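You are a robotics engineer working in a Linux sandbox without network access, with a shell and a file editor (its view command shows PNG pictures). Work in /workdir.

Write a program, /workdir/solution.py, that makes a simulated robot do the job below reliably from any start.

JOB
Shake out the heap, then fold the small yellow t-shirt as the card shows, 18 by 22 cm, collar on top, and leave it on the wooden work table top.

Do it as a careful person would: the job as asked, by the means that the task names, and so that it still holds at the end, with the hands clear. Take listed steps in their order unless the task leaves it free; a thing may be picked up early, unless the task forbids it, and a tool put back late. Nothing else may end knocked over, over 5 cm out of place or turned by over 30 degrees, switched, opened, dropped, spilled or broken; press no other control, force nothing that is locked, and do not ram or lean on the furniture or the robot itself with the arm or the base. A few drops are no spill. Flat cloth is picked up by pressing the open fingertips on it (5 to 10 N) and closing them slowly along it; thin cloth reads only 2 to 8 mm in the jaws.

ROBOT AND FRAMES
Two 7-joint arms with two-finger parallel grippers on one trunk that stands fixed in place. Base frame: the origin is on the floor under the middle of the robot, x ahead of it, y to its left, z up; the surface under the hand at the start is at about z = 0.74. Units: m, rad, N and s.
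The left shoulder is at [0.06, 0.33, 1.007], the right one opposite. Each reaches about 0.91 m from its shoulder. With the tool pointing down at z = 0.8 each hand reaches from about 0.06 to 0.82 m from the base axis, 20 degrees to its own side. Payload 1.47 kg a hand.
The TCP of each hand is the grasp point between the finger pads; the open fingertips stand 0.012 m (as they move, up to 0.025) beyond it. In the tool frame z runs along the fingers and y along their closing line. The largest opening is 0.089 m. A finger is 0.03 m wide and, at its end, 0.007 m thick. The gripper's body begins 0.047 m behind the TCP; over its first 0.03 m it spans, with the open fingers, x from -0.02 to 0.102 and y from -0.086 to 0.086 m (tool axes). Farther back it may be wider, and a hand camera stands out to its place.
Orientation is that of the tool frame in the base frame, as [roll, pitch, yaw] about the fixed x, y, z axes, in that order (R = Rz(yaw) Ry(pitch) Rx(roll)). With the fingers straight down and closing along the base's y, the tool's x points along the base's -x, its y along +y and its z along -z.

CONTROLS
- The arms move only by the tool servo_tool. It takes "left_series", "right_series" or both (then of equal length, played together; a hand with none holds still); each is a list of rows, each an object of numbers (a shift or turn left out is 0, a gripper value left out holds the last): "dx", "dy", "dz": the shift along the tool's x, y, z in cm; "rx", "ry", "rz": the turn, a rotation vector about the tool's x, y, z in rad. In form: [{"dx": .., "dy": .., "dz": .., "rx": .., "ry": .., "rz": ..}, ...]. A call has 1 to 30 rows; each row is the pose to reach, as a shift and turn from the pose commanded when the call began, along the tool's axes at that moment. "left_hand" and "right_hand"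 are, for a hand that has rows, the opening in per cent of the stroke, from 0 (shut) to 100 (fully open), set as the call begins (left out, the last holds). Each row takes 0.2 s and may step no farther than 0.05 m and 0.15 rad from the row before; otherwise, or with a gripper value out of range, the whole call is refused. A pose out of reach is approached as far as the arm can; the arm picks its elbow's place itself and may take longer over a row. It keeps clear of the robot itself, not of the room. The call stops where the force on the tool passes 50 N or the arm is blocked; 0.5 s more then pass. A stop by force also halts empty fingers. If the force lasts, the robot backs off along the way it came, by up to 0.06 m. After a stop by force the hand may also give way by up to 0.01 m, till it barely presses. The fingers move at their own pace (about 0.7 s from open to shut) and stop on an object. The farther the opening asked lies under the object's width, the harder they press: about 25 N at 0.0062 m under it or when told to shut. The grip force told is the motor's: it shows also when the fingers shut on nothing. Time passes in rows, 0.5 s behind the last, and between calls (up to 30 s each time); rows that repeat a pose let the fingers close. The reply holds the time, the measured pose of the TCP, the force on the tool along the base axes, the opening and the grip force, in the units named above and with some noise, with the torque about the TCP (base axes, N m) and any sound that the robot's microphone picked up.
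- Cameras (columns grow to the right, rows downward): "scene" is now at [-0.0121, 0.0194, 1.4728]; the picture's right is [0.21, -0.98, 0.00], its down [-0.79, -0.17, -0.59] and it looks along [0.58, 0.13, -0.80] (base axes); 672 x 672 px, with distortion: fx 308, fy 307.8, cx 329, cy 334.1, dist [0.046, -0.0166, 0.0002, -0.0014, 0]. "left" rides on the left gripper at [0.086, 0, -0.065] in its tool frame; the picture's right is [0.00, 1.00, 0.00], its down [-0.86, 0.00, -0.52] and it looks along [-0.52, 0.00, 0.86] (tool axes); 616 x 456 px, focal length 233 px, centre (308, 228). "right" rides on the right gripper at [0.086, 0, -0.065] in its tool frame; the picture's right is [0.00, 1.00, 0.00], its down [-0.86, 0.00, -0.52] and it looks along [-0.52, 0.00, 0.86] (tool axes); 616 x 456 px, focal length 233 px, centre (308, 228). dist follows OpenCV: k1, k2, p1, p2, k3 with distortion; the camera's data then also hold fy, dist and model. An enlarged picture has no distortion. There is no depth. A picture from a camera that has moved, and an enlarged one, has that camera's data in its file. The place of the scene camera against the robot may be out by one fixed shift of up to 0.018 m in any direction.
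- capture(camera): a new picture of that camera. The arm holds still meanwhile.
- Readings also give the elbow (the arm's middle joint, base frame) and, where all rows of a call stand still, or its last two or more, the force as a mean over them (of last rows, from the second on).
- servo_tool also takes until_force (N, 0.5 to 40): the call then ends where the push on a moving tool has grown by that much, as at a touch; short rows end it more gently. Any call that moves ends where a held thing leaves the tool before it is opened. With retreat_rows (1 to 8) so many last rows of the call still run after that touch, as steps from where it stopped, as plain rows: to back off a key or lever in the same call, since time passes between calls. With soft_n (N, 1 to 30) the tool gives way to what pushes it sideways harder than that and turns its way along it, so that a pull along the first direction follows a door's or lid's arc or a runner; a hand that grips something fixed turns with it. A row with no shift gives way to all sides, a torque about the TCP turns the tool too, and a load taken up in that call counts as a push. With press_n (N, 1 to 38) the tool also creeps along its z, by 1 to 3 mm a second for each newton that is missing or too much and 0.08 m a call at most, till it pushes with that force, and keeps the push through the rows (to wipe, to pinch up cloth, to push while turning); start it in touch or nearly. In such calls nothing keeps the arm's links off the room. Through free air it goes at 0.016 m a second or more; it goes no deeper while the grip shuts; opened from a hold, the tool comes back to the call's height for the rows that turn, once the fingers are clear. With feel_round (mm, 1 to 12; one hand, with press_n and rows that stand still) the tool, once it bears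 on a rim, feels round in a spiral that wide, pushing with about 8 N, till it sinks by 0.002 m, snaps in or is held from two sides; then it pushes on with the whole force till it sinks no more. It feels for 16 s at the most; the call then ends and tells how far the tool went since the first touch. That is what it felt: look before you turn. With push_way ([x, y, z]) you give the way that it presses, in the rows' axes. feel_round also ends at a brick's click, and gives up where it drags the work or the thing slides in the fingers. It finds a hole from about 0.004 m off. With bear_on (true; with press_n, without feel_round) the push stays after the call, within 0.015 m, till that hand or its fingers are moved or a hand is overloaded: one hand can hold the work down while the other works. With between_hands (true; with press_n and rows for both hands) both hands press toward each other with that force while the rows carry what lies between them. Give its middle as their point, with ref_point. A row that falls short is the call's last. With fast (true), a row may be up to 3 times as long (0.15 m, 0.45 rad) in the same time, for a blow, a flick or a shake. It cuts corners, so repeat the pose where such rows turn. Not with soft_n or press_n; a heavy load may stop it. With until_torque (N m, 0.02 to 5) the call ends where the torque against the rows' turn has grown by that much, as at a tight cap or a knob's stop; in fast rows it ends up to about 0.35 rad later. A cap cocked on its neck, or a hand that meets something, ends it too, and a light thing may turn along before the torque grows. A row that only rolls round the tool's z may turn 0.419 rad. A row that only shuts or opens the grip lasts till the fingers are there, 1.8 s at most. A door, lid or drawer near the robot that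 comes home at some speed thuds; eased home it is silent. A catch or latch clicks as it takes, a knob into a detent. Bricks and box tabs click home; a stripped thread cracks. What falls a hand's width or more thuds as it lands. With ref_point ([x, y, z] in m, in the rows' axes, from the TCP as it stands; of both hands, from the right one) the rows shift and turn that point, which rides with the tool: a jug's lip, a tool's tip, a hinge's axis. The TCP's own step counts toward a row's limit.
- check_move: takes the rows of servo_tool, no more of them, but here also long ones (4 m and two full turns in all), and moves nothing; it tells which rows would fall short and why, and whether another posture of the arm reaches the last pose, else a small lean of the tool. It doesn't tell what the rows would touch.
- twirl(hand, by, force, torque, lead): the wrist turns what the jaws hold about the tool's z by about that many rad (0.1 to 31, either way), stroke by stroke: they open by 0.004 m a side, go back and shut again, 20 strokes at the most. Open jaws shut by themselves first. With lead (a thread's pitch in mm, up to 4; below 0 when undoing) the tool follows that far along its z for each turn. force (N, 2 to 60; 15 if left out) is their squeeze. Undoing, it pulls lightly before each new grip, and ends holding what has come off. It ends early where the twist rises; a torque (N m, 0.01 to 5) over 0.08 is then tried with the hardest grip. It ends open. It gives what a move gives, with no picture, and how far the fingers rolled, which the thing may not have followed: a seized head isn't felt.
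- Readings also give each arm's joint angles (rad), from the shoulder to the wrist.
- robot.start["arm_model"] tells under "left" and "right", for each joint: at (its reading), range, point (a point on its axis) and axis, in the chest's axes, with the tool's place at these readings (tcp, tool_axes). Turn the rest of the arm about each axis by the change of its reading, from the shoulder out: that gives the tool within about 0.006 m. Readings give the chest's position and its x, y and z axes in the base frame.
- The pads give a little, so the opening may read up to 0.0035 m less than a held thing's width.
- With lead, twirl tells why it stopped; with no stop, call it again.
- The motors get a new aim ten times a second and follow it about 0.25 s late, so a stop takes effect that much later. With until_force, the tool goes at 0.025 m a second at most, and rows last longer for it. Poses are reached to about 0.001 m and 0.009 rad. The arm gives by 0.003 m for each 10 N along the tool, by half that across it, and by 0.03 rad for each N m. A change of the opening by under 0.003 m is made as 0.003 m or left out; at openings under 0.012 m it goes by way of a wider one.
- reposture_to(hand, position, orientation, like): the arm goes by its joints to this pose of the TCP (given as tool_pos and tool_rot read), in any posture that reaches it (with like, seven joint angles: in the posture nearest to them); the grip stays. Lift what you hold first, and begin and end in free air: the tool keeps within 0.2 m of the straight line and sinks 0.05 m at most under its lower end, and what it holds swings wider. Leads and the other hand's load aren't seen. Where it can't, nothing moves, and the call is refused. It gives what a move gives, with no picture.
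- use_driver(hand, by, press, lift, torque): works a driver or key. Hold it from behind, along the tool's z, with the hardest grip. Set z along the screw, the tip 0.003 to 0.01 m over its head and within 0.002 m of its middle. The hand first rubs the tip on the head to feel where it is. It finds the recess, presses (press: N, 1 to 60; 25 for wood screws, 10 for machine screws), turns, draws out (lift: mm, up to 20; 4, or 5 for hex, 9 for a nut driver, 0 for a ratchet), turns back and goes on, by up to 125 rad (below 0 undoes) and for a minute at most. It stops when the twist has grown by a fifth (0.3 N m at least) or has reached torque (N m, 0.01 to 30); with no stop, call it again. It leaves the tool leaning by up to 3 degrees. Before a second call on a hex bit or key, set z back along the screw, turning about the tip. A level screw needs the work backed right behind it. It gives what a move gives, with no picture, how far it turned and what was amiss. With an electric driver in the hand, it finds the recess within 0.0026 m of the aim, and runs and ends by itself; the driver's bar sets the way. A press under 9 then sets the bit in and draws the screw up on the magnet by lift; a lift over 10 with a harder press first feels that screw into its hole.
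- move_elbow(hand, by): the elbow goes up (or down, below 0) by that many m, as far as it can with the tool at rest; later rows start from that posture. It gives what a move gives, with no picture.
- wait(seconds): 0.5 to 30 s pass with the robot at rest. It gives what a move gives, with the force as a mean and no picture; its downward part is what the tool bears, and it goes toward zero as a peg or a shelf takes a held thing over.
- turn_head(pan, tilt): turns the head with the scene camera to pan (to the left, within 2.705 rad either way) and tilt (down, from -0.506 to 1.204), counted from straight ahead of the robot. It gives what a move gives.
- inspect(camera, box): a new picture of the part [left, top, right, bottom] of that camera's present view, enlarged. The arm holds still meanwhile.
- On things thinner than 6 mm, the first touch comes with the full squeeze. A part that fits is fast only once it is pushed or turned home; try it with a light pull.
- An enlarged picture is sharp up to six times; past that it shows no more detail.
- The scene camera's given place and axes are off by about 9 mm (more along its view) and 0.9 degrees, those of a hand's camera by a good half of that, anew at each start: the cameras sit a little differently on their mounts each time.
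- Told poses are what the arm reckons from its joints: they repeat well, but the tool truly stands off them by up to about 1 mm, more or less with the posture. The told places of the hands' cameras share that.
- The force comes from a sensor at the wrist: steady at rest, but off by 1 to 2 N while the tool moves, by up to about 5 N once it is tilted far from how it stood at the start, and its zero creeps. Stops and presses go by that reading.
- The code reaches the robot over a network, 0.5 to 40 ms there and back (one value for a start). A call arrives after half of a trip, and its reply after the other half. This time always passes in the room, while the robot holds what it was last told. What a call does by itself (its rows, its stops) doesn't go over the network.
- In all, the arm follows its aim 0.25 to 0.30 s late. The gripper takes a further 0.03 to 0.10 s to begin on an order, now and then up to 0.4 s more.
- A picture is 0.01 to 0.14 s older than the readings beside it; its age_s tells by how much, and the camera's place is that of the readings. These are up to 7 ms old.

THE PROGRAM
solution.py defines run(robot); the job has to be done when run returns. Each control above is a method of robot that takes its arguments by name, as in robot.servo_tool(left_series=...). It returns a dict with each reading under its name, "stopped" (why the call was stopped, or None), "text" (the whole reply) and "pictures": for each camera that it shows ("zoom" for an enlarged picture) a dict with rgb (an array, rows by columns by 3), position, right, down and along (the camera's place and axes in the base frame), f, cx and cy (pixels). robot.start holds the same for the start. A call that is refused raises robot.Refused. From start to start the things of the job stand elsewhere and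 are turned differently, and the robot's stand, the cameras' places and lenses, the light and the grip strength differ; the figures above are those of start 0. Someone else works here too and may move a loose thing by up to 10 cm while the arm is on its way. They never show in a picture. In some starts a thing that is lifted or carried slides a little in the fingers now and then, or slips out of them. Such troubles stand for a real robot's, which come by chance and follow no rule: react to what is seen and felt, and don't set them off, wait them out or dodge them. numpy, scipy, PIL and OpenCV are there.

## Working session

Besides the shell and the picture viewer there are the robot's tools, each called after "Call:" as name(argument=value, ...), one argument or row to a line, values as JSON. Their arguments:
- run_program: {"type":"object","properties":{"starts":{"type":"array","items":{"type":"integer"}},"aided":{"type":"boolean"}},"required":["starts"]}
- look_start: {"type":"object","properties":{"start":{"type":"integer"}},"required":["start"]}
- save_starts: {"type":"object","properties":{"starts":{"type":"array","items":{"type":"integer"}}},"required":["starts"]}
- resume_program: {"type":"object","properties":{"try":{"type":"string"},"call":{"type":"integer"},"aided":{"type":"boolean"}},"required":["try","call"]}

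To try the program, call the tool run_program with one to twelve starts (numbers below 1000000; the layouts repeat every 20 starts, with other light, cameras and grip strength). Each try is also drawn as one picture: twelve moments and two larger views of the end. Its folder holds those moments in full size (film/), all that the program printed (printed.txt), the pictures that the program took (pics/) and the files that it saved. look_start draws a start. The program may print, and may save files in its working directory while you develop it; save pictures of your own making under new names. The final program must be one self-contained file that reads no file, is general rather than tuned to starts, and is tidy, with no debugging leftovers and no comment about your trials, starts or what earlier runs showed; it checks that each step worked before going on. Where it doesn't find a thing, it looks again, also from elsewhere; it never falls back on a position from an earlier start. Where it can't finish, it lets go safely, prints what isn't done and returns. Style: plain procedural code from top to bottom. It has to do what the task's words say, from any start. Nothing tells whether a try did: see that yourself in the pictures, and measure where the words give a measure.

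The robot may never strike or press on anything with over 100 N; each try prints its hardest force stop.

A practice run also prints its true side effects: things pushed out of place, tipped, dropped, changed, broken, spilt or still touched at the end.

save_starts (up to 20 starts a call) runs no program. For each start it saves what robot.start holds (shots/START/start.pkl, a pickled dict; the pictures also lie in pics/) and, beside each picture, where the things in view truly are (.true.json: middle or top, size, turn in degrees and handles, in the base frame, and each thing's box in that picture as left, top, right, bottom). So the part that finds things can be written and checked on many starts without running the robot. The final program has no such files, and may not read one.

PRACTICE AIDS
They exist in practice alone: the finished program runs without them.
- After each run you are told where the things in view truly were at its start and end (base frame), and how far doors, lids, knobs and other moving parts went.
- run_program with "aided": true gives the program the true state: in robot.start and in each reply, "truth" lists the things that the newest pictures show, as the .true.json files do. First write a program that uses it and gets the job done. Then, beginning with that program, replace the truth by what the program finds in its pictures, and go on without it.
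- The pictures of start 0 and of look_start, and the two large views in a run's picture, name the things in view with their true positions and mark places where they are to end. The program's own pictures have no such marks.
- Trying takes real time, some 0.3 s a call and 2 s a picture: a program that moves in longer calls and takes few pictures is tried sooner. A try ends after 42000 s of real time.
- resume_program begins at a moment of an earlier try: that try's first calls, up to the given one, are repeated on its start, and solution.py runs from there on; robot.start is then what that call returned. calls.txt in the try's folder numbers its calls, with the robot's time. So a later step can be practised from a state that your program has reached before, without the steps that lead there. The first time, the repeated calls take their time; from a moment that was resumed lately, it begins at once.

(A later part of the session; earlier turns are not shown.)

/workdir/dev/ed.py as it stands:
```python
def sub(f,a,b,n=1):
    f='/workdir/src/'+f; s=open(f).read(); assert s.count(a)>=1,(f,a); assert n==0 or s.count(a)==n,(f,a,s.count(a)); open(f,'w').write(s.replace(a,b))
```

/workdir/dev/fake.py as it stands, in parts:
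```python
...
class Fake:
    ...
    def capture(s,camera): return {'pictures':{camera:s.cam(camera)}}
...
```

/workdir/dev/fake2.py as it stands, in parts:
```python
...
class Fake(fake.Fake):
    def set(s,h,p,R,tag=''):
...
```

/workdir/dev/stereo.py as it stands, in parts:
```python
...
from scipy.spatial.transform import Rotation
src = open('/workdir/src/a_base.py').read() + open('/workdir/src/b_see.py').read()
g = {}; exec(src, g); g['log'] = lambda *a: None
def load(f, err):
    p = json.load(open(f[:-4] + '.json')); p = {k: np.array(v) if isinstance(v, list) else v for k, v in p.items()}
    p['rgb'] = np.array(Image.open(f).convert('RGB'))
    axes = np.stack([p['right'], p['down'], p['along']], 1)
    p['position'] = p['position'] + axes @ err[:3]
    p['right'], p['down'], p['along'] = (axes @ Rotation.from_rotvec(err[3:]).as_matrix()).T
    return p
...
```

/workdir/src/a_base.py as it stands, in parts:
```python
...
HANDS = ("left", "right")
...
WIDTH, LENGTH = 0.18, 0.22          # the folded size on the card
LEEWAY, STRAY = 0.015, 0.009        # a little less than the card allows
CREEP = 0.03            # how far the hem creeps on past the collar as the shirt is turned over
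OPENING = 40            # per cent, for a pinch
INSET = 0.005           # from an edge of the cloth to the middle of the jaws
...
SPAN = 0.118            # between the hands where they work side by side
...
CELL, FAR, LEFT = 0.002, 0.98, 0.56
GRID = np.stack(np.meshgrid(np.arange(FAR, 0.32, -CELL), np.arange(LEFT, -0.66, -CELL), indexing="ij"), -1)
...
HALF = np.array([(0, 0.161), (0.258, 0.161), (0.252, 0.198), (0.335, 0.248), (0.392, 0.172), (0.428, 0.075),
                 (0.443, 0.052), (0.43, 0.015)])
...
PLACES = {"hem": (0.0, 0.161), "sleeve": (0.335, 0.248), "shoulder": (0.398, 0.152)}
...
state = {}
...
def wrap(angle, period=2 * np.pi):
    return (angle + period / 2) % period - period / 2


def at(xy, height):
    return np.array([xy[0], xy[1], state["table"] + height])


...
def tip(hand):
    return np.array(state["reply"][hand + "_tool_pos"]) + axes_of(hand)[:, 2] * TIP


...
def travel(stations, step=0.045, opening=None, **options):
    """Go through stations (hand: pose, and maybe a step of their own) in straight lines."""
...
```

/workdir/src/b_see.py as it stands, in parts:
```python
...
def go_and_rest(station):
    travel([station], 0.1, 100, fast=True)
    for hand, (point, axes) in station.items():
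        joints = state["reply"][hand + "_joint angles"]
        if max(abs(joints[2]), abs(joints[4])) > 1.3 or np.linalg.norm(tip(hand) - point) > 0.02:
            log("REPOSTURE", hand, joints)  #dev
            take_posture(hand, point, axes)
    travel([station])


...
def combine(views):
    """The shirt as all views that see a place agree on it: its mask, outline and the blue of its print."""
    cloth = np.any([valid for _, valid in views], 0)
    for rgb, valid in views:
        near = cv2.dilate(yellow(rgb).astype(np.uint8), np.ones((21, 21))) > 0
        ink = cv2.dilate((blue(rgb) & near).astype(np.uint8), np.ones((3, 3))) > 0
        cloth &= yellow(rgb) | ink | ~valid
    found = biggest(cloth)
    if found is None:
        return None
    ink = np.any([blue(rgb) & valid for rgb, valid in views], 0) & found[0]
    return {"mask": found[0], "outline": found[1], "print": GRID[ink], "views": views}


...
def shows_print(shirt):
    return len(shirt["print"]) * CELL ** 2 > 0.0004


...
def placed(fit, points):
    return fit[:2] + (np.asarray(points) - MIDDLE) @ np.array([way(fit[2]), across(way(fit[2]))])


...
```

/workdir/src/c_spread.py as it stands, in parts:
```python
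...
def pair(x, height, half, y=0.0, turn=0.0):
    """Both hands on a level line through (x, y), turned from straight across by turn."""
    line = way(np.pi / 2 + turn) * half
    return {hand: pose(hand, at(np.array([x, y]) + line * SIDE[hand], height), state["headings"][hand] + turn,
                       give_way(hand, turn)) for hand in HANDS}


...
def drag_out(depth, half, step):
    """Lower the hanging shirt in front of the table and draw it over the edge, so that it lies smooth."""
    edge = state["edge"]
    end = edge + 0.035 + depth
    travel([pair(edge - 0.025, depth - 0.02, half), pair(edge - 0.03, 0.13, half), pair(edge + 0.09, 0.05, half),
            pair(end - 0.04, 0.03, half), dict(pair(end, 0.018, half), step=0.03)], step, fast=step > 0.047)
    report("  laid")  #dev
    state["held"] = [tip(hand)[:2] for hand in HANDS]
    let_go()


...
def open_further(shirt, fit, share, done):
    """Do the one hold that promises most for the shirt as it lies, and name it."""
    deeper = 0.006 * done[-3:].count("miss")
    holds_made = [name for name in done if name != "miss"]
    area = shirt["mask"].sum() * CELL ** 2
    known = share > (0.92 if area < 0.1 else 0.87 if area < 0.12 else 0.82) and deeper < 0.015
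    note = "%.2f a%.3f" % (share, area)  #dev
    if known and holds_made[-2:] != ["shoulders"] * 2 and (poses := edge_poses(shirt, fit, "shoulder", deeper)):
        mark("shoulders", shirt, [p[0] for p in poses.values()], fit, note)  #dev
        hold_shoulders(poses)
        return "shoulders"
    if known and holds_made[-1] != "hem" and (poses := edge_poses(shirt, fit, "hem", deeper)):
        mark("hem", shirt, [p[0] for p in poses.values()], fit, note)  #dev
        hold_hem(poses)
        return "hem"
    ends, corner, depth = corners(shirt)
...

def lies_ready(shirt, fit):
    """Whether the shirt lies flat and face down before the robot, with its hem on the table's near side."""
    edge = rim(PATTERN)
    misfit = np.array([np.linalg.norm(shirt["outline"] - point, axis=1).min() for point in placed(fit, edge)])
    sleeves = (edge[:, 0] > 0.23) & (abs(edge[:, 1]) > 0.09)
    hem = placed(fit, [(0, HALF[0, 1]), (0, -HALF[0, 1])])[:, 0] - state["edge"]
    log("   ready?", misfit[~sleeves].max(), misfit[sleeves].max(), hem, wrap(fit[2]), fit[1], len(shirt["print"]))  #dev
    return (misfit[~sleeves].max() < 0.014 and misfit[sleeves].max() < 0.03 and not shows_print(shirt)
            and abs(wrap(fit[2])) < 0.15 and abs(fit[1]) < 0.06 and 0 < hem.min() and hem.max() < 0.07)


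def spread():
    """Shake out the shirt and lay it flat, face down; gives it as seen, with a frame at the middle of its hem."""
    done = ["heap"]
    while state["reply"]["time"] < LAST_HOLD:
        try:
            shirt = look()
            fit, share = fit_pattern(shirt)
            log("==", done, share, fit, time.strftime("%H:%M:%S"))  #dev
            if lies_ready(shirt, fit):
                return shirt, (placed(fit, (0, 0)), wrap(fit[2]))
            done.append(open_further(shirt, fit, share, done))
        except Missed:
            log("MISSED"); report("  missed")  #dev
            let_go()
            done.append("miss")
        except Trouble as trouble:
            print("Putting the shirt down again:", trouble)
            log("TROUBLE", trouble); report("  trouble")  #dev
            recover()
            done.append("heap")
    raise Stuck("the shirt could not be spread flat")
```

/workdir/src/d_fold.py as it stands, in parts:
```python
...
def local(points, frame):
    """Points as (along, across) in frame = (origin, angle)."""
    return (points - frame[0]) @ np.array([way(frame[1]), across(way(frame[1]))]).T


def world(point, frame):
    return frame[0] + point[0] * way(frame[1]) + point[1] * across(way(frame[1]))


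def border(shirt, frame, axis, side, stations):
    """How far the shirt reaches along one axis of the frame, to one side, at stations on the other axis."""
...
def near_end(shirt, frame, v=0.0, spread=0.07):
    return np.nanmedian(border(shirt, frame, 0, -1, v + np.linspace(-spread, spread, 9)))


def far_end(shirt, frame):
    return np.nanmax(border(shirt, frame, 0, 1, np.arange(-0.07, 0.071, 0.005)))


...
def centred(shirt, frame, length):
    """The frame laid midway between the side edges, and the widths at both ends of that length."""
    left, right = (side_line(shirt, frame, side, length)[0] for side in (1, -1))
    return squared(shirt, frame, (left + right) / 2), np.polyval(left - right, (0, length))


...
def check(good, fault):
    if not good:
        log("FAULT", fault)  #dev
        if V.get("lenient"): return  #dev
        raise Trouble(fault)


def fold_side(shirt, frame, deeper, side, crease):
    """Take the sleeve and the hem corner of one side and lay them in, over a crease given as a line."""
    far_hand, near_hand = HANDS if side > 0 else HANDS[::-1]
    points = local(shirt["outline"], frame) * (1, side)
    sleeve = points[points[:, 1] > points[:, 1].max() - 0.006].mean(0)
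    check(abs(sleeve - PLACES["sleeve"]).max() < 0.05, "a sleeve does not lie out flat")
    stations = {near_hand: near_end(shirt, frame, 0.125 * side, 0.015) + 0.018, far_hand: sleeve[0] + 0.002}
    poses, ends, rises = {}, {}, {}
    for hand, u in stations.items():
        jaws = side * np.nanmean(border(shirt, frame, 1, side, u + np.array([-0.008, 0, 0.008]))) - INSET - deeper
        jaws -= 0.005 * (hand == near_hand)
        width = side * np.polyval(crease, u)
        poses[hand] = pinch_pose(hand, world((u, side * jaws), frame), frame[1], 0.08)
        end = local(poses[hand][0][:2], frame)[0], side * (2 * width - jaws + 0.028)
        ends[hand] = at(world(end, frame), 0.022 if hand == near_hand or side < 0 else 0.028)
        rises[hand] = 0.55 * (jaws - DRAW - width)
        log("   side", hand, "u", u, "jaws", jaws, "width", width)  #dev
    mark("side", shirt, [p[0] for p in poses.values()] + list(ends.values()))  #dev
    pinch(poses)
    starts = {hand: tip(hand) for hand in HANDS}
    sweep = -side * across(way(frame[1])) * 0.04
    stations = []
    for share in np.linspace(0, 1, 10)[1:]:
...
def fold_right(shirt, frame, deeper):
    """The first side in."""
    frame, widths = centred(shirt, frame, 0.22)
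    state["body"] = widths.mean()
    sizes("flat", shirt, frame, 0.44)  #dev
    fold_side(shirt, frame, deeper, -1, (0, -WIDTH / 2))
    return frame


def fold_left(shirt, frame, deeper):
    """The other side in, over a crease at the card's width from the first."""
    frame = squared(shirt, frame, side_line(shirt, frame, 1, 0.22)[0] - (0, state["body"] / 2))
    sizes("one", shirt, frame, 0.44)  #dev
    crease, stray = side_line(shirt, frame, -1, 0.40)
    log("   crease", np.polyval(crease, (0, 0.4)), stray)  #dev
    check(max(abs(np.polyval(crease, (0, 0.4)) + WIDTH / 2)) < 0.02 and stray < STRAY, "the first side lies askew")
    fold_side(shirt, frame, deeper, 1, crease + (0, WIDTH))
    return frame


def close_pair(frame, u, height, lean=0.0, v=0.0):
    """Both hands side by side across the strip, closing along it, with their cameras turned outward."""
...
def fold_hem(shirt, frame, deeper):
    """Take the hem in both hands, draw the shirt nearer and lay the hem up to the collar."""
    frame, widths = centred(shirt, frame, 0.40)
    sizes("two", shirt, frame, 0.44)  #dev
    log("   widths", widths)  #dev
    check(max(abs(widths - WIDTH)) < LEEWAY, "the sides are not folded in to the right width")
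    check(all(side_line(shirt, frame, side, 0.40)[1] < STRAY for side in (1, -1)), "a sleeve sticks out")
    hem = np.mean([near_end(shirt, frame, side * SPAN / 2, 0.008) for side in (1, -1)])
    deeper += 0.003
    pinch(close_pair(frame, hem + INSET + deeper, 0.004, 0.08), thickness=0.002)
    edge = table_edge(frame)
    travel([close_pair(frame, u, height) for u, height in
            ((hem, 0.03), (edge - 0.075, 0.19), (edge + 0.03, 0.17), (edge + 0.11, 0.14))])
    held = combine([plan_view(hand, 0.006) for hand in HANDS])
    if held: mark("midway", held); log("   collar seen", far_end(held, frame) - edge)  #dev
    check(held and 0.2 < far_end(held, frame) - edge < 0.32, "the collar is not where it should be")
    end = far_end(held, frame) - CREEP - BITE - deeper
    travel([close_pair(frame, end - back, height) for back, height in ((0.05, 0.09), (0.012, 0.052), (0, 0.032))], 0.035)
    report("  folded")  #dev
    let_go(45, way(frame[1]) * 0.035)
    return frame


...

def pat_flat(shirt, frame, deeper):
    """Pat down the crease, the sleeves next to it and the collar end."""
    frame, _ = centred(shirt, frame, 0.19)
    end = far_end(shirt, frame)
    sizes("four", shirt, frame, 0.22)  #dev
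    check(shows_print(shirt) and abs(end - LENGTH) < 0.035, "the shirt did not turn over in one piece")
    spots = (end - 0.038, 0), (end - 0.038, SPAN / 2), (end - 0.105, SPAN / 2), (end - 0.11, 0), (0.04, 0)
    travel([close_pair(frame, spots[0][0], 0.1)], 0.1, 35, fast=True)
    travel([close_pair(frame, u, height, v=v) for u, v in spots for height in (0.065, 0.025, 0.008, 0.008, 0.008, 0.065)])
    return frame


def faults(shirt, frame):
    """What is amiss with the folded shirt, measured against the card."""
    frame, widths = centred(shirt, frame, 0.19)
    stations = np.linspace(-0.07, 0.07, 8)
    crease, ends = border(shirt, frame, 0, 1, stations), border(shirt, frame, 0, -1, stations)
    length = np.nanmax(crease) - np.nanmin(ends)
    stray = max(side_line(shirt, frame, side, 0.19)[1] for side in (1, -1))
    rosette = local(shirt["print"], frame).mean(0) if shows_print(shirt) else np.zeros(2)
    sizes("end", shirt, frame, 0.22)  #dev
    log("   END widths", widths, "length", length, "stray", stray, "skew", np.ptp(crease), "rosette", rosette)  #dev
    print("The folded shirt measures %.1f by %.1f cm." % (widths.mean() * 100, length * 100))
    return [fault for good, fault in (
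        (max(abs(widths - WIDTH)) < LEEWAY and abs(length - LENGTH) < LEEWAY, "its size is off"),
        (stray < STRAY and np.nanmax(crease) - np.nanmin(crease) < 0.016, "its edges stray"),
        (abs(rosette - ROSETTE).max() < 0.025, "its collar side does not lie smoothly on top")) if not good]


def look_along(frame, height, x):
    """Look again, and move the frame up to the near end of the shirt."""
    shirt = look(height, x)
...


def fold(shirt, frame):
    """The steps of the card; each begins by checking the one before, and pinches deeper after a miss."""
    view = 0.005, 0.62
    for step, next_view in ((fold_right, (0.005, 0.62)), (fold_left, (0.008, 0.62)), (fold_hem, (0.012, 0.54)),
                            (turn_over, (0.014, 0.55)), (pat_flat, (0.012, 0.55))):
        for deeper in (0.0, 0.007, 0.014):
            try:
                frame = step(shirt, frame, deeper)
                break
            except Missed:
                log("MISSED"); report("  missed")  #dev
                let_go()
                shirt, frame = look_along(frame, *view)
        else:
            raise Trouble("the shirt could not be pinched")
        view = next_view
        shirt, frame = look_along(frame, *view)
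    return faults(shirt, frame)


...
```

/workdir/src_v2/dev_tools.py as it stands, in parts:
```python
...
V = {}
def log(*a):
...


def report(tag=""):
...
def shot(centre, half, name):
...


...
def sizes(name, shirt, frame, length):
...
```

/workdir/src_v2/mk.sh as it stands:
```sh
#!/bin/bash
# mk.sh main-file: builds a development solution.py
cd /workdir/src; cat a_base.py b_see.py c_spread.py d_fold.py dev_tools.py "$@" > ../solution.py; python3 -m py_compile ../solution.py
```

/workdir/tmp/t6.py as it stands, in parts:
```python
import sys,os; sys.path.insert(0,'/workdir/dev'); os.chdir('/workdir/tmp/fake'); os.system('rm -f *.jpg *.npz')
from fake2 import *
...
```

```bash
cd /workdir && for s in 21 22 23 24 31; do echo "=== $s"; sed -n '/^## flat/,$p' runs/017_start$s/log.txt | grep "^##\|^   L\|^   R\|   side\|crease\|widths\|near\|far" | sed 's/0\.//g; s/, / /g' | cut -c1-150; done
```

```text
=== 21
## flat frame [425 005] -012
   L [16 161 163 163 163 164 164 164 164 165 165 165 163 212 224 232 228 214 199 177 139 083]
   R [-164 -163 -163 -163 -163 -162 -164 -164 -164 -165 -165 -165 -165 -216 -228 -234 -248 -232 -211 -183 -131 -085]
   near [-003 -003 -004 -004 -0 002 001 001 001]
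   far [431 443 436 432 432 436 445 437 429]
   side left u 017 jaws 154 width 09
   side right u 33 jaws 242 width 09
## one frame [425 -014] 037
   L [159 163 164 163 164 164 163 164 163 163 164 163 162 209 219 228 229 219 202 179 126 077]
   R [-073 -076 -077 -077 -08 -081 -082 -078 -079 -08 -081 -083 -084 -085 -088 -09 -091 -094 -097 -099 -102 -075]
   near [075 -012 -009 -011 0 001 002 0 001]
   far [427 438 433 43 43 437 446 437 428]
   crease [-073 -094] 005
   side right u 021 jaws 152 width 106
   side left u 322 jaws 225 width 09
## two frame [42 014] -011
   L [091 091 091 093 094 092 092 092 093 091 093 093 095 094 096 096 096 099 099 101 101 073]
   R [-087 -089 -091 -093 -092 -092 -094 -094 -093 -093 -093 -095 -095 -094 -094 -096 -096 -098 -097 -099 -101 -089]
   near [-009 -011 -009 003 001 002 002 -002 -002]
   far [433 443 437 433 433 436 444 436 426]
   widths [18 195]
## three frame [43 -003] 01
   L [09 093 097 101 103 103 102 104 104 1 094]
   R [-065 -095 -099 -099 -101 -104 -102 -104 -104 -106 -105]
   near [015 009 005 003 -001 -0 -0 -0 0]
   far [231 239 231 227 229 234 242 228 22]
   widths [19 212] length 242
=== 22
## flat frame [443 006] -026
   L [161 164 164 165 163 164 164 165 164 164 165 163 164 216 229 243 242 224 199 157 108 072]
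   R [-165 -164 -164 -163 -165 -164 -164 -165 -165 -164 -164 -163 -165 -212 -221 -231 -245 -234 -207 -179 -126 -08]
   near [002 002 001 001 0 -001 -003 -002 -002]
   far [428 44 433 427 426 43 437 437 424]
   side left u 019 jaws 155 width 09
   side right u 333 jaws 238 width 09
## flat frame [443 006] -027
   L [161 164 164 165 163 164 164 163 164 164 165 163 164 216 231 243 242 222 199 153 106 07]
   R [-163 -165 -164 -163 -165 -164 -164 -163 -165 -164 -164 -163 -164 -212 -221 -231 -244 -234 -207 -179 -126 -08]
   near [002 002 001 001 0 -003 -003 -002 -002]
   far [428 44 433 427 426 43 439 437 424]
   side left u 021 jaws 148 width 09
   side right u 334 jaws 231 width 09
## one frame [439 -005] -012
   L [16 162 165 165 165 163 163 164 164 164 164 165 165 217 229 242 25 232 208 169 113 075]
   R [-086 -088 -09 -089 -091 -091 -091 -09 -088 -086 -086 -085 -083 -081 -081 -082 -082 -084 -084 -085 -083 -071]
   near [-001 001 -003 003 002 002 -0 -0 -001]
   far [425 441 435 429 429 432 44 44 428]
   crease [-092 -081] 004
   side right u 017 jaws 151 width 089
   side left u 33 jaws 243 width 097
## two frame [435 009] -007
   L [092 094 092 094 094 095 093 093 093 093 093 093 092 092 092 09 09 09 088 085 083 069]
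   R [-09 -092 -094 -094 -096 -096 -095 -095 -095 -093 -093 -091 -09 -088 -088 -09 -09 -09 -092 -091 -091 -075]
   near [-001 003 -001 004 002 002 -0 -002 -002]
   far [427 439 431 428 428 432 442 434 42]
   widths [191 179]
## three frame [443 014] -026
   L [092 092 091 091 094 092 095 095 094 088 077]
   R [-09 -092 -091 -091 -092 -092 -093 -095 -094 -094 -085]
   near [002 002 001 001 0 -003 -003 -004 -004]
   far [212 224 217 215 214 218 227 219 206]
   widths [181 19] length 227
## four frame [465 018] -023
   L [09 092 093 093 093 09 088 093 095 09 -07]
   R [-088 -092 -094 -093 -093 -092 -092 -093 -093 -092 -082]
   near [-001 -001 -003 -002 -0 003 005 004 004]
   far [21 207 207 206 204 201 199 198 194]
## end frame [465 017] -022
   L [093 093 093 094 092 093 091 092 094 094 019]
   R [-09 -091 -093 -092 -092 -093 -093 -093 -092 -092 -089]
   near [-0 -001 -001 -002 -0 002 003 003 004]
   far [214 213 213 213 212 21 207 203 198]
   END widths [186 185] length 217 stray 002 skew 013 rosette [155 -003]
=== 23
## flat frame [439 003] 012
   L [156 158 157 159 159 157 158 158 158 158 16 159 161 207 219 23 242 236 204 177 111 065]
   R [-154 -158 -159 -157 -157 -159 -158 -158 -158 -158 -159 -159 -161 -211 -227 -242 -252 -228 -204 -179 -135 -071]
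   near [001 002 -0 0 0 001 -003 -003 -003]
   far [426 438 436 432 43 433 441 431 423]
   side left u 021 jaws 146 width 09
   side right u 329 jaws 245 width 09
## one frame [436 -009] 039
   L [155 157 158 159 158 157 159 158 159 158 157 159 158 205 214 227 239 24 205 174 11 061]
   R [-089 -092 -093 -093 -092 -093 -09 -089 -089 -092 -093 -094 -094 -095 -094 -095 -098 -098 -101 -1 -095 -071]
   near [-006 -002 001 -0 001 -0 -002 -003 -002]
   far [42 437 431 428 429 432 439 429 422]
   crease [-089 -098] 004
   side right u 018 jaws 145 width 09
   side left u 34 jaws 236 width 083
## two frame [433 007] 009
   L [084 088 09 092 092 091 091 091 089 091 09 092 092 09 092 092 091 091 093 093 093 063]
   R [-09 -09 -092 -09 -091 -091 -089 -089 -089 -089 -092 -092 -092 -092 -092 -09 -093 -091 -093 -093 -085 -061]
   near [-005 -003 001 002 002 0 -002 -006 -007]
   far [417 431 432 43 426 428 434 43 421]
   widths [18 184]
## two frame [439 006] 011
   L [088 09 09 092 092 093 093 093 093 095 094 094 092 092 094 093 091 091 091 09 074 nan]
   R [-094 -094 -092 -092 -092 -093 -091 -091 -091 -091 -094 -092 -092 -092 -093 -093 -093 -093 -093 -09 -07 nan]
   near [-004 -0 -0 0 0 001 -003 -009 -009]
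   far [404 42 418 414 412 415 421 417 407]
   widths [184 185]
## three frame [427 008] 021
   L [095 094 094 095 095 095 094 092 093 093 081]
   R [-093 -094 -094 -095 -095 -095 -094 -094 -093 -087 -071]
   near [-0 -002 -003 -003 -002 0 0 001 003]
   far [198 218 223 219 216 216 221 221 209]
   widths [19 187] length 225
## four frame [463 004] 102
   L [077 089 087 088 089 089 089 089 091 091 nan]
   R [-086 -088 -088 -088 -086 -086 -089 -091 -091 -095 nan]
   near [-008 -006 -006 -004 0 002 002 004 012]
   far [199 199 199 201 199 201 2 199 197]
## end frame [461 004] 086
   L [084 093 091 091 09 092 09 09 093 093 nan]
   R [-09 -092 -092 -092 -091 -089 -091 -092 -092 -094 nan]
   near [-005 -003 -004 -0 002 002 -001 005 006]
   far [204 206 205 207 207 206 204 204 203]
   END widths [183 183] length 211 stray 002 skew 003 rosette [155 -006]
=== 24
## flat frame [439 -004] -003
   L [157 161 161 161 161 161 161 161 161 162 162 162 166 212 222 232 24 236 196 142 096 064]
   R [-159 -161 -161 -161 -161 -161 -163 -163 -163 -16 -16 -16 -16 -206 -218 -228 -24 -24 -208 -164 -118 -062]
   near [0 0 0 0 -0 002 -004 -004 -002]
   far [422 428 436 428 424 422 424 432 418]
   side left u 022 jaws 151 width 09
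   side right u 34 jaws 237 width 09
## one frame [435 -018] 041
   L [156 162 161 162 161 16 162 161 16 161 16 162 163 206 215 226 233 239 214 153 106 063]
   R [-094 -095 -095 -096 -095 -096 -095 -094 -094 -095 -094 -095 -094 -092 -091 -092 -095 -098 -099 -099 -1 -065]
   near [-003 001 0 001 0 001 -002 -004 -003]
   far [423 436 433 428 426 427 434 433 422]
   crease [-095 -095] 005
   side right u 017 jaws 149 width 085
   side left u 346 jaws 233 width 085
## two frame [433 -007] 016
   L [088 09 092 093 095 095 094 094 094 096 095 097 095 094 094 094 095 097 099 1 098 062]
   R [-09 -092 -094 -095 -095 -093 -094 -092 -092 -095 -095 -095 -096 -094 -094 -094 -097 -097 -099 -1 -1 -062]
   near [-005 -001 001 002 0 0 -001 -001 -005]
   far [421 433 433 426 424 426 433 431 421]
   widths [185 194]
## three frame [43 -006] 013
   L [093 095 095 094 096 098 098 097 099 103 083]
   R [-093 -095 -095 -094 -096 -096 -098 -099 -099 -099 -087]
   near [004 002 001 001 001 -001 -0 -0 0]
   far [21 22 221 217 215 217 224 222 21]
   widths [186 199] length 228
## four frame [448 -008] 042
   L [076 084 097 096 093 094 091 093 096 095 022]
   R [-092 -091 -092 -096 -095 -094 -093 -094 -093 -093 -084]
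   near [004 001 -0 -002 -001 0 001 004 013]
   far [21 209 21 209 21 208 207 208 203]
## end frame [446 -004] 015
   L [075 101 1 096 094 094 091 095 095 096 07]
   R [-095 -095 -096 -1 -098 -097 -095 -093 -091 -092 -09]
   near [005 002 -0 0 -001 -001 -001 003 018]
   far [215 216 216 216 215 213 211 209 208]
   END widths [199 183] length 218 stray 004 skew 007 rosette [162 -001]
=== 31
## flat frame [443 -006] 007
   L [159 161 163 163 162 162 162 162 162 162 162 161 161 205 217 227 239 239 21 176 116 064]
   R [-167 -167 -159 -159 -162 -162 -162 -162 -162 -162 -162 -163 -211 -223 -229 -249 -239 -219 -196 -144 -104 -072]
   near [-005 -004 -004 -002 -0 0 0 0 001]
   far [423 434 424 422 426 432 44 428 423]
   side left u 013 jaws 157 width 09
   side right u 315 jaws 242 width 09
## one frame [441 -02] 031
   L [159 162 162 163 163 162 161 163 162 163 163 162 164 209 22 232 243 241 212 181 123 068]
   R [-089 -088 -086 -085 -086 -084 -085 -086 -084 -085 -083 -086 -087 -085 -084 -084 -081 -084 -088 -093 -092 -072]
   near [-012 -012 -009 -006 002 001 001 0 001]
   far [42 431 425 424 427 431 44 43 425]
   crease [-085 -085] 008
   side right u 022 jaws 151 width 095
   side left u 339 jaws 239 width 095
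## two frame [439 -002] 03
   L [093 092 092 093 093 092 091 091 09 092 091 09 092 091 093 092 091 095 096 094 091 05]
   R [-095 -094 -092 -093 -092 -09 -091 -091 -09 -091 -091 -094 -094 -093 -092 -092 -089 -091 -096 -101 -097 -076]
   near [-014 -012 -011 001 0 001 001 -0 -002]
   far [424 426 423 424 426 431 435 426 419]
   widths [183 185]
## three frame [439 -004] 062
   L [094 093 094 095 096 094 095 096 095 095 09]
   R [-092 -095 -095 -094 -095 -094 -096 -095 -096 -099 -092]
   near [003 002 -0 -001 -002 -003 -001 002 003]
   far [218 221 218 22 223 23 229 22 214]
   widths [187 192] length 233
## four frame [47 -003] 071
   L [09 094 097 096 094 097 095 096 095 095 066]
   R [-089 -096 -098 -095 -095 -096 -095 -095 -096 -096 -081]
   near [-001 -001 -002 -0 001 0 -0 001 005]
   far [208 208 207 208 21 209 209 208 207]
## end frame [468 -005] 08
   L [09 098 097 097 095 096 096 095 095 095 09]
   R [-089 -097 -098 -096 -096 -095 -095 -094 -096 -096 -093]
   near [002 -002 -002 -001 001 0 002 004 005]
   far [211 213 212 216 216 215 217 214 214]
   END widths [196 189] length 218 stray 002 skew 004 rosette [16 -016]
```

```bash
cd /workdir && cp -r src src_v3 && cat > tmp/e1.py <<'EOF'
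import sys; sys.path.insert(0,'/workdir/dev')
from ed import sub
sub('a_base.py','''LEEWAY, STRAY = 0.015, 0.009        # a little less than the card allows
''','''LEEWAY, STRAY = 0.015, 0.009        # a little less than the card allows
STRIP = 0.172           # between the side creases, which are round and bulge beyond that
''')
sub('b_see.py','''abs(joints[4])) > 1.3 or''','''abs(joints[4])) > 0.7 or''')
sub('c_spread.py','''    travel([pair(edge - 0.025, depth - 0.02, half), pair(edge - 0.03, 0.13, half), pair(edge + 0.09, 0.05, half),
            pair(end - 0.04, 0.03, half), dict(pair(end, 0.018, half), step=0.03)], step, fast=step > 0.047)
''','''    way_in = [pair(edge + 0.09, 0.05, half), pair(end - 0.04, 0.03, half)]
    V["high"] = step < 0.047 and not V.get("high", state["reply"]["time"] * 10 % 2 < 1)  #dev
    if V["high"]: way_in = [pair(edge + 0.05, 0.11, half), pair(end - 0.05, 0.11, half), pair(end - 0.022, 0.06, half)]  #dev
    if step > 0.047: V.pop("high")  #dev
    log("   DRAG", V.get("high"))  #dev
    travel([dict(pair(edge - 0.05, tip("left")[2] - state["table"], half), step=0.021), pair(edge - 0.04, 0.13, half),
            *way_in, dict(pair(end, 0.018, half), step=0.03)], step, fast=step > 0.047)
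''')
sub('c_spread.py','''holds_made[-2:] != ["shoulders"] * 2''','''holds_made[-3:] != ["shoulders"] * 3''')
s=open('/workdir/src/c_spread.py').read()
a=s.index('def lies_ready'); b=s.index('def spread')
s=s[:a]+'''def lies_ready(shirt, frame, slack):
    """Whether the shirt lies face down and square before the robot, within that slack of its full size."""
    if shows_print(shirt) or abs(frame[1]) > 0.15 or abs(frame[0][1]) > 0.06:
        return False
    frame, widths = centred(shirt, frame, 0.22)
    stations = np.array([-0.13, -0.09, -0.05, 0.05, 0.09, 0.13])
    hem, top = (border(shirt, frame, 0, side, stations) for side in (-1, 1))
    sideways = local(shirt["outline"], frame)[:, 1]
    lacking = (2 * HALF[0, 1] - widths.min(), np.interp(-abs(stations), -HALF[3:7, 1], HALF[3:7, 0]).mean() - top.mean(),
               np.ptp(hem) - 0.005, 0.4 * (PLACES["sleeve"][1] - min(sideways.max(), -sideways.min())))
    from_edge = np.array([world((0, side * HALF[0, 1]), frame)[0] for side in (1, -1)]) - state["edge"]
    log("   ready?", np.array(lacking), slack, from_edge, frame[1], "tips", sideways.max(), sideways.min())  #dev
    return np.max(lacking) < slack and 0 < from_edge.min() and from_edge.max() < 0.07


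'''+s[b:]
open('/workdir/src/c_spread.py','w').write(s)
sub('c_spread.py','''            if lies_ready(shirt, fit):
                return shirt, (placed(fit, (0, 0)), wrap(fit[2]))
''','''            frame = placed(fit, (0, 0)), wrap(fit[2])
            if share > 0.9 and fit[4] > 0.1 and lies_ready(shirt, frame, 0.008 + 0.004 * min(done.count("shoulders"), 4)):
                return shirt, frame
''')
sub('d_fold.py','''    check(abs(sleeve - PLACES["sleeve"]).max() < 0.05, "a sleeve does not lie out flat")
    stations = {near_hand: near_end(shirt, frame, 0.125 * side, 0.015) + 0.018, far_hand: sleeve[0] + 0.002}
''','''    check(abs(sleeve - PLACES["sleeve"]).max() < 0.08, "a sleeve does not lie out flat")
    stations = {near_hand: near_end(shirt, frame, 0.125 * side, 0.015) + 0.018,
                far_hand: np.clip(sleeve[0] + 0.002, 0.32, 0.345)}
''')
sub('d_fold.py','''        end = local(poses[hand][0][:2], frame)[0], side * (2 * width - jaws + 0.028)
''','''        end = np.array([local(poses[hand][0][:2], frame)[0], side * (2 * width - jaws + 0.028)])
        end -= np.array([0.005, 0.003 * side]) * (hand == far_hand)
''')
sub('d_fold.py','(0, -WIDTH / 2))\n    return','(0, -STRIP / 2))\n    return')
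sub('d_fold.py','''+ WIDTH / 2)) < 0.02 and''','''+ STRIP / 2)) < 0.02 and''')
sub('d_fold.py','crease + (0, WIDTH))','crease + (0, STRIP))')
sub('d_fold.py','''    check(max(abs(widths - WIDTH)) < LEEWAY, "the sides are not''','''    check(max(abs(widths - (WIDTH + STRIP) / 2)) < LEEWAY, "the sides are not''')
sub('d_fold.py','deeper += 0.003','deeper += 0.008')
s=open('/workdir/src/d_fold.py').read()
a=s.index('def pat_flat'); b=s.index('def faults')
s=s[:a]+'''def pats(frame, places):
    return [close_pair(frame, u, height, v=v) for u in places for v in (0, SPAN / 2)
            for height in (0.065, 0.025, 0.008, 0.008, 0.008, 0.065)]


def smooth(shirt, frame, deeper):
    """Pat down the crease, stroke the collar out lightly and pat down the rest."""
    frame, _ = centred(shirt, frame, 0.19)
    end = far_end(shirt, frame)
    sizes("four", shirt, frame, 0.22)  #dev
    check(shows_print(shirt) and abs(end - LENGTH) < 0.035, "the shirt did not turn over in one piece")
    travel([close_pair(frame, end - 0.038, 0.1)], 0.1, 35, fast=True)
    travel(pats(frame, [end - 0.038]))
    for v in (0, SPAN / 2):
        travel([close_pair(frame, u, height, v=v) for u, height in
                ((0.135, 0.07), (0.135, 0.032), (0.06, 0.029), (0.0, 0.022), (-0.02, 0.03), (0.0, 0.08))], 0.03)
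        report("  stroked"); shot(at(world((0.11, 0), frame), 0), 0.16, "stroked")  #dev
    travel(pats(frame, [end - 0.09, end - 0.135, 0.035]))
    return frame


'''+s[b:]
open('/workdir/src/d_fold.py','w').write(s)
sub('d_fold.py','(pat_flat, (0.012','(smooth, (0.012')
EOF
python3 tmp/e1.py && cat tmp/t6.py | head -120; cat src/x_pat.py; grep mount runs/017_start24/log.txt; grep "^edge\|^table" runs/017_start24/log.txt
```

```text
import sys,os; sys.path.insert(0,'/workdir/dev'); os.chdir('/workdir/tmp/fake'); os.system('rm -f *.jpg *.npz')
from fake2 import *
G={}; exec(open('/workdir/solution.py').read(),G)
P=G['PATTERN']; rect=lambda a,b,c,d:[(a,c),(b,c),(b,d),(a,d)]
def once(fit):
    fit=np.array(fit); e=G['rim'](P); d=G['beyond'](fit,e)[:,None]; n=G['way'](fit[3])
    return dict(cloth=[G['placed'](fit,e-np.maximum(d,0)*n),G['placed'](fit,e-(d+np.maximum(d,0))*n)])
heap=[(0.48,0.16),(0.55,0.26),(0.66,0.2),(0.65,0.05),(0.55,0.08)]
line=[(0.54,-0.3),(0.6,-0.05),(0.58,0.1),(0.5,0.07),(0.47,0.0)]
line2=[(0.54,-0.3),(0.6,-0.05),(0.56,0.2),(0.5,0.07),(0.47,0.0)]
diag=once([0.69,0.0,np.pi/2+0.876,2.45,0.07])
hemst=once([0.64,0.02,5.08,1.18,0.08])
x1=P+(0.438,0)
one=x1.copy(); one[:,1]=np.maximum(one[:,1],-0.09)
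fold=[x1,one,dict(cloth=[rect(.438,.881,-.09,.09)],held=[rect(.5,.67,-.09,.09)]),rect(.45,.68,-.09,.09),dict(cloth=[rect(.45,.67,-.09,.09)],ink=[rect(.58,.62,-.02,.02)])]
shapes={'a':[heap,line,line2,diag,(0.88,0)-P]+fold,'b':[heap,line,hemst,(0.88,0)-P]+fold,'c':fold}[sys.argv[1]]
sc=Shapes(shapes,[0])
r=Fake(3,sc); r.thick=0.006; G['run'](r); print(r.t,r.calls)

def quick(robot, mounts):
    state.update(robot=robot, reply=robot.start, table=0.74, shut=set(), held=[], edge=0.404)
    state["scene"] = robot.capture(camera="scene")["pictures"]["scene"]
    state["mount"] = {h: (np.array(e) / 1000, np.array(m)) for h, (m, e) in zip(HANDS, mounts)}


def run(robot):
    try:
        log("start", time.strftime("%H:%M:%S"))
        quick(robot, [([-95.75, 60.5, 102.0, 62.25], [-1.398, -1.054, 9.753, 1.081, -1.505, -4.065]),
                      ([-95.5, 59.25, 77.75, 58.5], [4.373, -3.739, -4.588, 0.329, 1.596, 1.496])])
        frame = (np.array([0.443, -0.007]), 0.116)
        travel([close_pair(frame, 0.175, 0.1)], 0.1, 25, fast=True)
        travel([close_pair(frame, 0.175, 0.05), dict(close_pair(frame, 0.175, 0.008), step=0.025), close_pair(frame, 0.175, 0.008)])
        report("pat sides")
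        travel([close_pair(frame, 0.175, 0.07)])
        report("up")
        spot = lambda u, h: {"right": (at(world((u, 0), frame), h), down(frame[1]))}
        travel([{"left": aside("left")}, spot(0.175, 0.08)], 0.1, 55, fast=True)
        for u in (0.175, 0.13):
            travel([spot(u, 0.055), dict(spot(u, 0.01), step=0.025), spot(u, 0.01)])
            report("pat")
            travel([spot(u, 0.06)])
            report("up")
        shirt = look(0.012, 0.56)
        frame, widths = centred(shirt, squared(shirt, frame, (0, 0)), 0.19)
        sizes("end", shirt, frame, 0.22)
        log("   widths", widths, "length", far_end(shirt, frame), "print", len(shirt["print"]))
    except Exception:
        log(traceback.format_exc())
        print("CRASH")
    log("end", time.strftime("%H:%M:%S"))
   mount [-95.5, 55.5, 89.25, 56.0] [1.424, -0.613, 2.57, 0.353, 0.105, -1.327] 0.436
   mount [-82.25, 56.5, 99.75, 58.25] [-4.145, -1.684, 0.921, 0.413, -2.179, -3.943] 1.579
edge 0.404
table 0.741
```

```bash
cd /workdir && cat > tmp/e2.py <<'EOF'
import sys; sys.path.insert(0,'/workdir/dev')
from ed import sub
sub('c_spread.py','share > 0.9 and fit[4] > 0.1 and lies_ready','lies_ready')
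sub('c_spread.py','''    if shows_print(shirt) or abs(frame[1]) > 0.15''','''    if shows_print(shirt) or shirt["area"] < 0.135 or abs(frame[1]) > 0.15''')
sub('c_spread.py','''    area = shirt["mask"].sum() * CELL ** 2
    known = share > (0.92 if area < 0.1 else 0.87 if area < 0.12 else 0.82) and deeper < 0.015
    note = "%.2f a%.3f" % (share, area)  #dev
''','''    known = share > (0.92 if shirt["area"] < 0.1 else 0.87 if shirt["area"] < 0.12 else 0.82) and deeper < 0.015
    note = "%.2f a%.3f" % (share, shirt["area"])  #dev
''')
sub('b_see.py','''"outline": found[1], "print": GRID[ink], "views": views}''','''"outline": found[1], "area": found[0].sum() * CELL ** 2, "print": GRID[ink],
            "views": views}''')
EOF
python3 tmp/e2.py && cat > src/x_main.py <<'EOF'

job = run


def quick(robot, mounts):
    state.update(robot=robot, reply=robot.start, table=0.741, shut=set(), held=[], edge=0.404)
    state["scene"] = robot.capture(camera="scene")["pictures"]["scene"]
    state["mount"] = {h: (np.array(e) / 1000, np.array(m)) for h, (m, e) in zip(HANDS, mounts)}


def resumed(robot):
    quick(robot, [([-95.5, 55.5, 89.25, 56.0], [1.424, -0.613, 2.57, 0.353, 0.105, -1.327]),
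                  ([-82.25, 56.5, 99.75, 58.25], [-4.145, -1.684, 0.921, 0.413, -2.179, -3.943])])
    shirt, frame = look_along((np.array([0.43, -0.006]), 0.013), 0.014, 0.55)
    frame = smooth(shirt, frame, 0)
    log("RESULT", faults(*look_along(frame, 0.012, 0.55)))


def run(robot):
    global LAST_TRY, LAST_HOLD
    LAST_TRY, LAST_HOLD = 0, 320
    V["lenient"] = True
    log("start", time.strftime("%H:%M:%S"))
    try:
        (resumed if robot.start["time"] > 1 else job)(robot)
    except Exception:
        log(traceback.format_exc())
        print("CRASH")
    log("end", state["reply"]["time"], time.strftime("%H:%M:%S"))
EOF
src/mk.sh x_main.py && for k in a b c; do python3 tmp/t6.py $k | head -5; grep -v "servo\|        Q" tmp/fake/log.txt | grep "^==\|ready\|FAULT\|RESULT\|Trace\|Error\|DRAG\|END\|TROUBLE" | cut -c1-170 | head -30; done; grep "GAP\|MISS" tmp/fake/log.txt | head -40
```

```text
  gap 48 0.131 [0.61 0.15 1.12] [ 0.61 -0.15  1.12]
  gap 84 0.128 [ 0.45 -0.04  0.78] [0.75 0.04 0.78]
   near 85 31 6 [0.46 0.06 0.95] [ 0.53 -0.02  0.98] 0.112 [-0.49  0.16  0.92  2.57 -1.07 -0.19  1.5 ] [ 0.72  1.12 -0.28  1.07 -0.22  0.49  0.83]
   near 85 31 6 [0.46 0.06 0.95] [ 0.53 -0.    0.99] 0.102 [-0.49  0.16  0.92  2.57 -1.07 -0.19  1.5 ] [ 0.74  1.14 -0.28  1.01 -0.22  0.54  0.84]
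   near 85 31 6 [0.46 0.06 0.95] [ 0.52 -0.    1.02] 0.111 [-0.49  0.16  0.92  2.57 -1.07 -0.19  1.5 ] [ 0.76  1.04 -0.28  1.08 -0.23  0.56  0.84]
== ['heap'] 0.371 [0.449, 0.101, 6.027, 4.711, -0.0] 16:19:15
== ['heap', 'line'] 0.391 [0.457, -0.036, 1.278, 1.571, 0.0] 16:19:16
   DRAG None
== ['heap', 'line', 'corners'] 0.436 [0.623, -0.012, 1.869, 4.713, -0.0] 16:19:16
== ['heap', 'line', 'corners', 'line'] 0.991 [0.689, -0.002, 2.447, 2.449, 0.068] 16:19:16
   DRAG False
== ['heap', 'line', 'corners', 'line', 'shoulders'] 0.992 [0.648, -0.0, 3.142, 0.183, 0.222] 16:19:17
   DRAG True
== ['heap', 'line', 'corners', 'line', 'shoulders', 'shoulders'] 0.995 [0.666, -0.0, -0.004, 0.034, 0.409] 16:19:17
   ready? [-0.002, -0.003, -0.005, 0.001] 0.016 [0.031, 0.031] -0.0 tips 0.245 -0.245
   END widths [0.175, 0.175] length 0.22 stray 0.001 skew 0.0 rosette [0.15, 0.0]
RESULT []
  gap 83 0.128 [ 0.45 -0.04  0.78] [0.75 0.04 0.78]
   near 84 31 6 [0.46 0.06 0.95] [ 0.53 -0.02  0.98] 0.112 [-0.49  0.16  0.92  2.57 -1.07 -0.19  1.5 ] [ 0.72  1.12 -0.28  1.07 -0.22  0.49  0.83]
   near 84 31 6 [0.46 0.06 0.95] [ 0.53 -0.    0.99] 0.102 [-0.49  0.16  0.92  2.57 -1.07 -0.19  1.5 ] [ 0.74  1.14 -0.28  1.01 -0.22  0.54  0.84]
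   near 84 31 6 [0.46 0.06 0.95] [ 0.52 -0.    1.02] 0.111 [-0.49  0.16  0.92  2.57 -1.07 -0.19  1.5 ] [ 0.76  1.04 -0.28  1.08 -0.23  0.56  0.84]
  gap 84 0.102 [0.43 0.02 0.86] [0.73 0.08 0.87]
== ['heap'] 0.371 [0.449, 0.101, 6.027, 4.711, -0.0] 16:19:19
== ['heap', 'line'] 0.391 [0.457, -0.036, 1.278, 1.571, 0.0] 16:19:19
   DRAG None
== ['heap', 'line', 'corners'] 0.989 [0.639, 0.019, 5.078, 1.188, 0.08] 16:19:20
   DRAG None
== ['heap', 'line', 'corners', 'corners'] 0.991 [0.648, -0.0, 3.142, 0.172, 0.222] 16:19:20
   DRAG True
== ['heap', 'line', 'corners', 'corners', 'shoulders'] 0.995 [0.666, -0.001, -0.004, 0.045, 0.406] 16:19:20
   ready? [-0.002, -0.002, -0.005, 0.001] 0.012 [0.031, 0.031] -0.0 tips 0.245 -0.245
   END widths [0.175, 0.175] length 0.22 stray 0.001 skew 0.0 rosette [0.15, 0.0]
RESULT []
  gap 18 0.128 [ 0.45 -0.04  0.78] [0.75 0.04 0.78]
   near 19 31 6 [0.46 0.06 0.95] [ 0.53 -0.02  0.98] 0.112 [-0.49  0.16  0.92  2.57 -1.07 -0.19  1.5 ] [ 0.72  1.12 -0.28  1.07 -0.22  0.49  0.83]
   near 19 31 6 [0.46 0.06 0.95] [ 0.53 -0.    0.99] 0.102 [-0.49  0.16  0.92  2.57 -1.07 -0.19  1.5 ] [ 0.74  1.14 -0.28  1.01 -0.22  0.54  0.84]
   near 19 31 6 [0.46 0.06 0.95] [ 0.52 -0.    1.02] 0.111 [-0.49  0.16  0.92  2.57 -1.07 -0.19  1.5 ] [ 0.76  1.04 -0.28  1.08 -0.23  0.56  0.84]
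  gap 19 0.102 [0.43 0.02 0.86] [0.73 0.08 0.87]
== ['heap'] 0.995 [0.666, -0.0, -0.006, 5.805, 0.236] 16:19:22
   ready? [-0.002, -0.003, -0.005, 0.001] 0.008 [0.031, 0.031] -0.0 tips 0.245 -0.245
   END widths [0.176, 0.175] length 0.221 stray 0.001 skew 0.001 rosette [0.15, -0.0]
RESULT []
      servo 14 rows 3.3 s 0 real touch MISS 0.035 
      servo 5 rows 1.5 s 0 real   GAP 0.130
      servo 4 rows 1.3 s 0 real   GAP 0.132
      servo 4 rows 1.3 s 0 real   GAP 0.139
      servo 3 rows 1.1 s 0 real   GAP 0.140
      servo 7 rows 1.9 s 0 real   GAP 0.124
      servo 7 rows 1.9 s 0 real   GAP 0.124
      servo 5 rows 1.5 s 0 real   GAP 0.131
      servo 4 rows 1.3 s 0 real   GAP 0.133
      servo 4 rows 1.3 s 0 real   GAP 0.140
      servo 3 rows 1.1 s 0 real   GAP 0.141
      servo 7 rows 1.9 s 0 real   GAP 0.115
      servo 7 rows 1.9 s 0 real   GAP 0.114
      servo 6 rows 1.7 s 0 real   GAP 0.149
      servo 4 rows 1.3 s 0 real   GAP 0.139
      servo 4 rows 1.3 s 0 real   GAP 0.139
      servo 3 rows 1.1 s 0 real   GAP 0.136
      servo 11 rows 2.7 s 0 real   GAP 0.138
      servo 5 rows 1.5 s 0 real   GAP 0.138
      servo 7 rows 1.9 s 0 real   GAP 0.138
      servo 6 rows 1.7 s 0 real   GAP 0.149
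      servo 4 rows 1.3 s 0 real   GAP 0.139
      servo 4 rows 1.3 s 0 real   GAP 0.139
      servo 3 rows 1.1 s 0 real   GAP 0.135
      servo 10 rows 2.5 s 0 real   GAP 0.137
      servo 10 rows 2.5 s 0 real   GAP 0.137
      servo 7 rows 1.9 s 0 real   GAP 0.138
      servo 6 rows 1.7 s 0 real   GAP 0.138
      servo 15 rows 3.5 s 0 real   GAP 0.138
      servo 14 rows 3.3 s 0 real   GAP 0.138
      servo 16 rows 3.7 s 0 real   GAP 0.138
      servo 30 rows 6.5 s 0 real   GAP 0.138
      servo 20 rows 4.5 s 0 real   GAP 0.138
```

```bash
cd /workdir && cat > tmp/t9.py <<'EOF'
import sys,os,glob,re; os.chdir('/workdir/tmp/fake')
import numpy as np, cv2
G={}; exec(open('/workdir/solution.py').read(),G)
G['state'].update(edge=0.404,table=0.74)
out=[]
G['log']=lambda *a: out.append(a)
for f in sorted(glob.glob('/workdir/runs/%s_*/m*.npz'%sys.argv[1])):
    if not re.search('shoulders|hem|flat|corners',f): continue
    d=np.load(f); shirt=dict(mask=d['mask'],outline=d['outline'],print=d['ink'],area=d['mask'].sum()*4e-6)
    if shirt['area']<0.125 or len(d['ink'])>50: continue
    fit,share=G['fit_pattern'](shirt)
    frame=(G['placed'](fit,(0,0)),G['wrap'](fit[2]))
    out.clear()
    r=G['lies_ready'](shirt,frame,0.012)
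    if out: print(f.split('start')[1][:-4].ljust(17),r,np.round(out[0][1]*1000).astype(int),np.round(out[0][3],3))
EOF
python3 tmp/t9.py 017
```

```text
20/m12_shoulders  False [ 7 12 11 10] [0.037 0.041]
20/m15_hem        False [ 1  6  3 13] [0.049 0.029]
21/m09_hem        True [-1  3  0 10] [0.026 0.03 ]
21/m14_shoulders  True [-3 -2  3 10] [0.026 0.028]
21/m17_flat       True [-2 -2  1  7] [0.023 0.019]
22/m09_shoulders  False [ 3 19 16  2] [0.074 0.065]
22/m12_flat       True [-6  2  0  2] [0.043 0.035]
22/m15_flat       True [-6  2  0  2] [0.043 0.035]
23/m13_flat       True [6 2 1 2] [0.033 0.036]
24/m12_shoulders  False [-2  6  1 27] [0.04 0.05]
24/m15_flat       True [0 9 4 3] [0.036 0.035]
26/m13_shoulders  True [ 4  6 11  1] [0.036 0.03 ]
26/m16_hem        True [8 4 7 5] [0.04  0.029]
27/m15_shoulders  False [27  9 -1 27] [0.032 0.05 ]
27/m18_corners    True [10  7  0  6] [0.036 0.042]
28/m14_shoulders  False [12  5  8  1] [0.025 0.044]
28/m17_hem        True [11 11  9  7] [0.03  0.051]
29/m09_shoulders  False [ 4  5  0 17] [0.034 0.025]
29/m12_hem        False [-1 13  1 28] [0.026 0.023]
29/m20_hem        False [-3 16 -1 15] [0.051 0.04 ]
30/m14_shoulders  True [12  8  5  2] [0.042 0.032]
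31/m13_shoulders  True [ 6 11 10  2] [0.058 0.056]
31/m16_flat       True [-2  8  3  3] [0.038 0.04 ]
```

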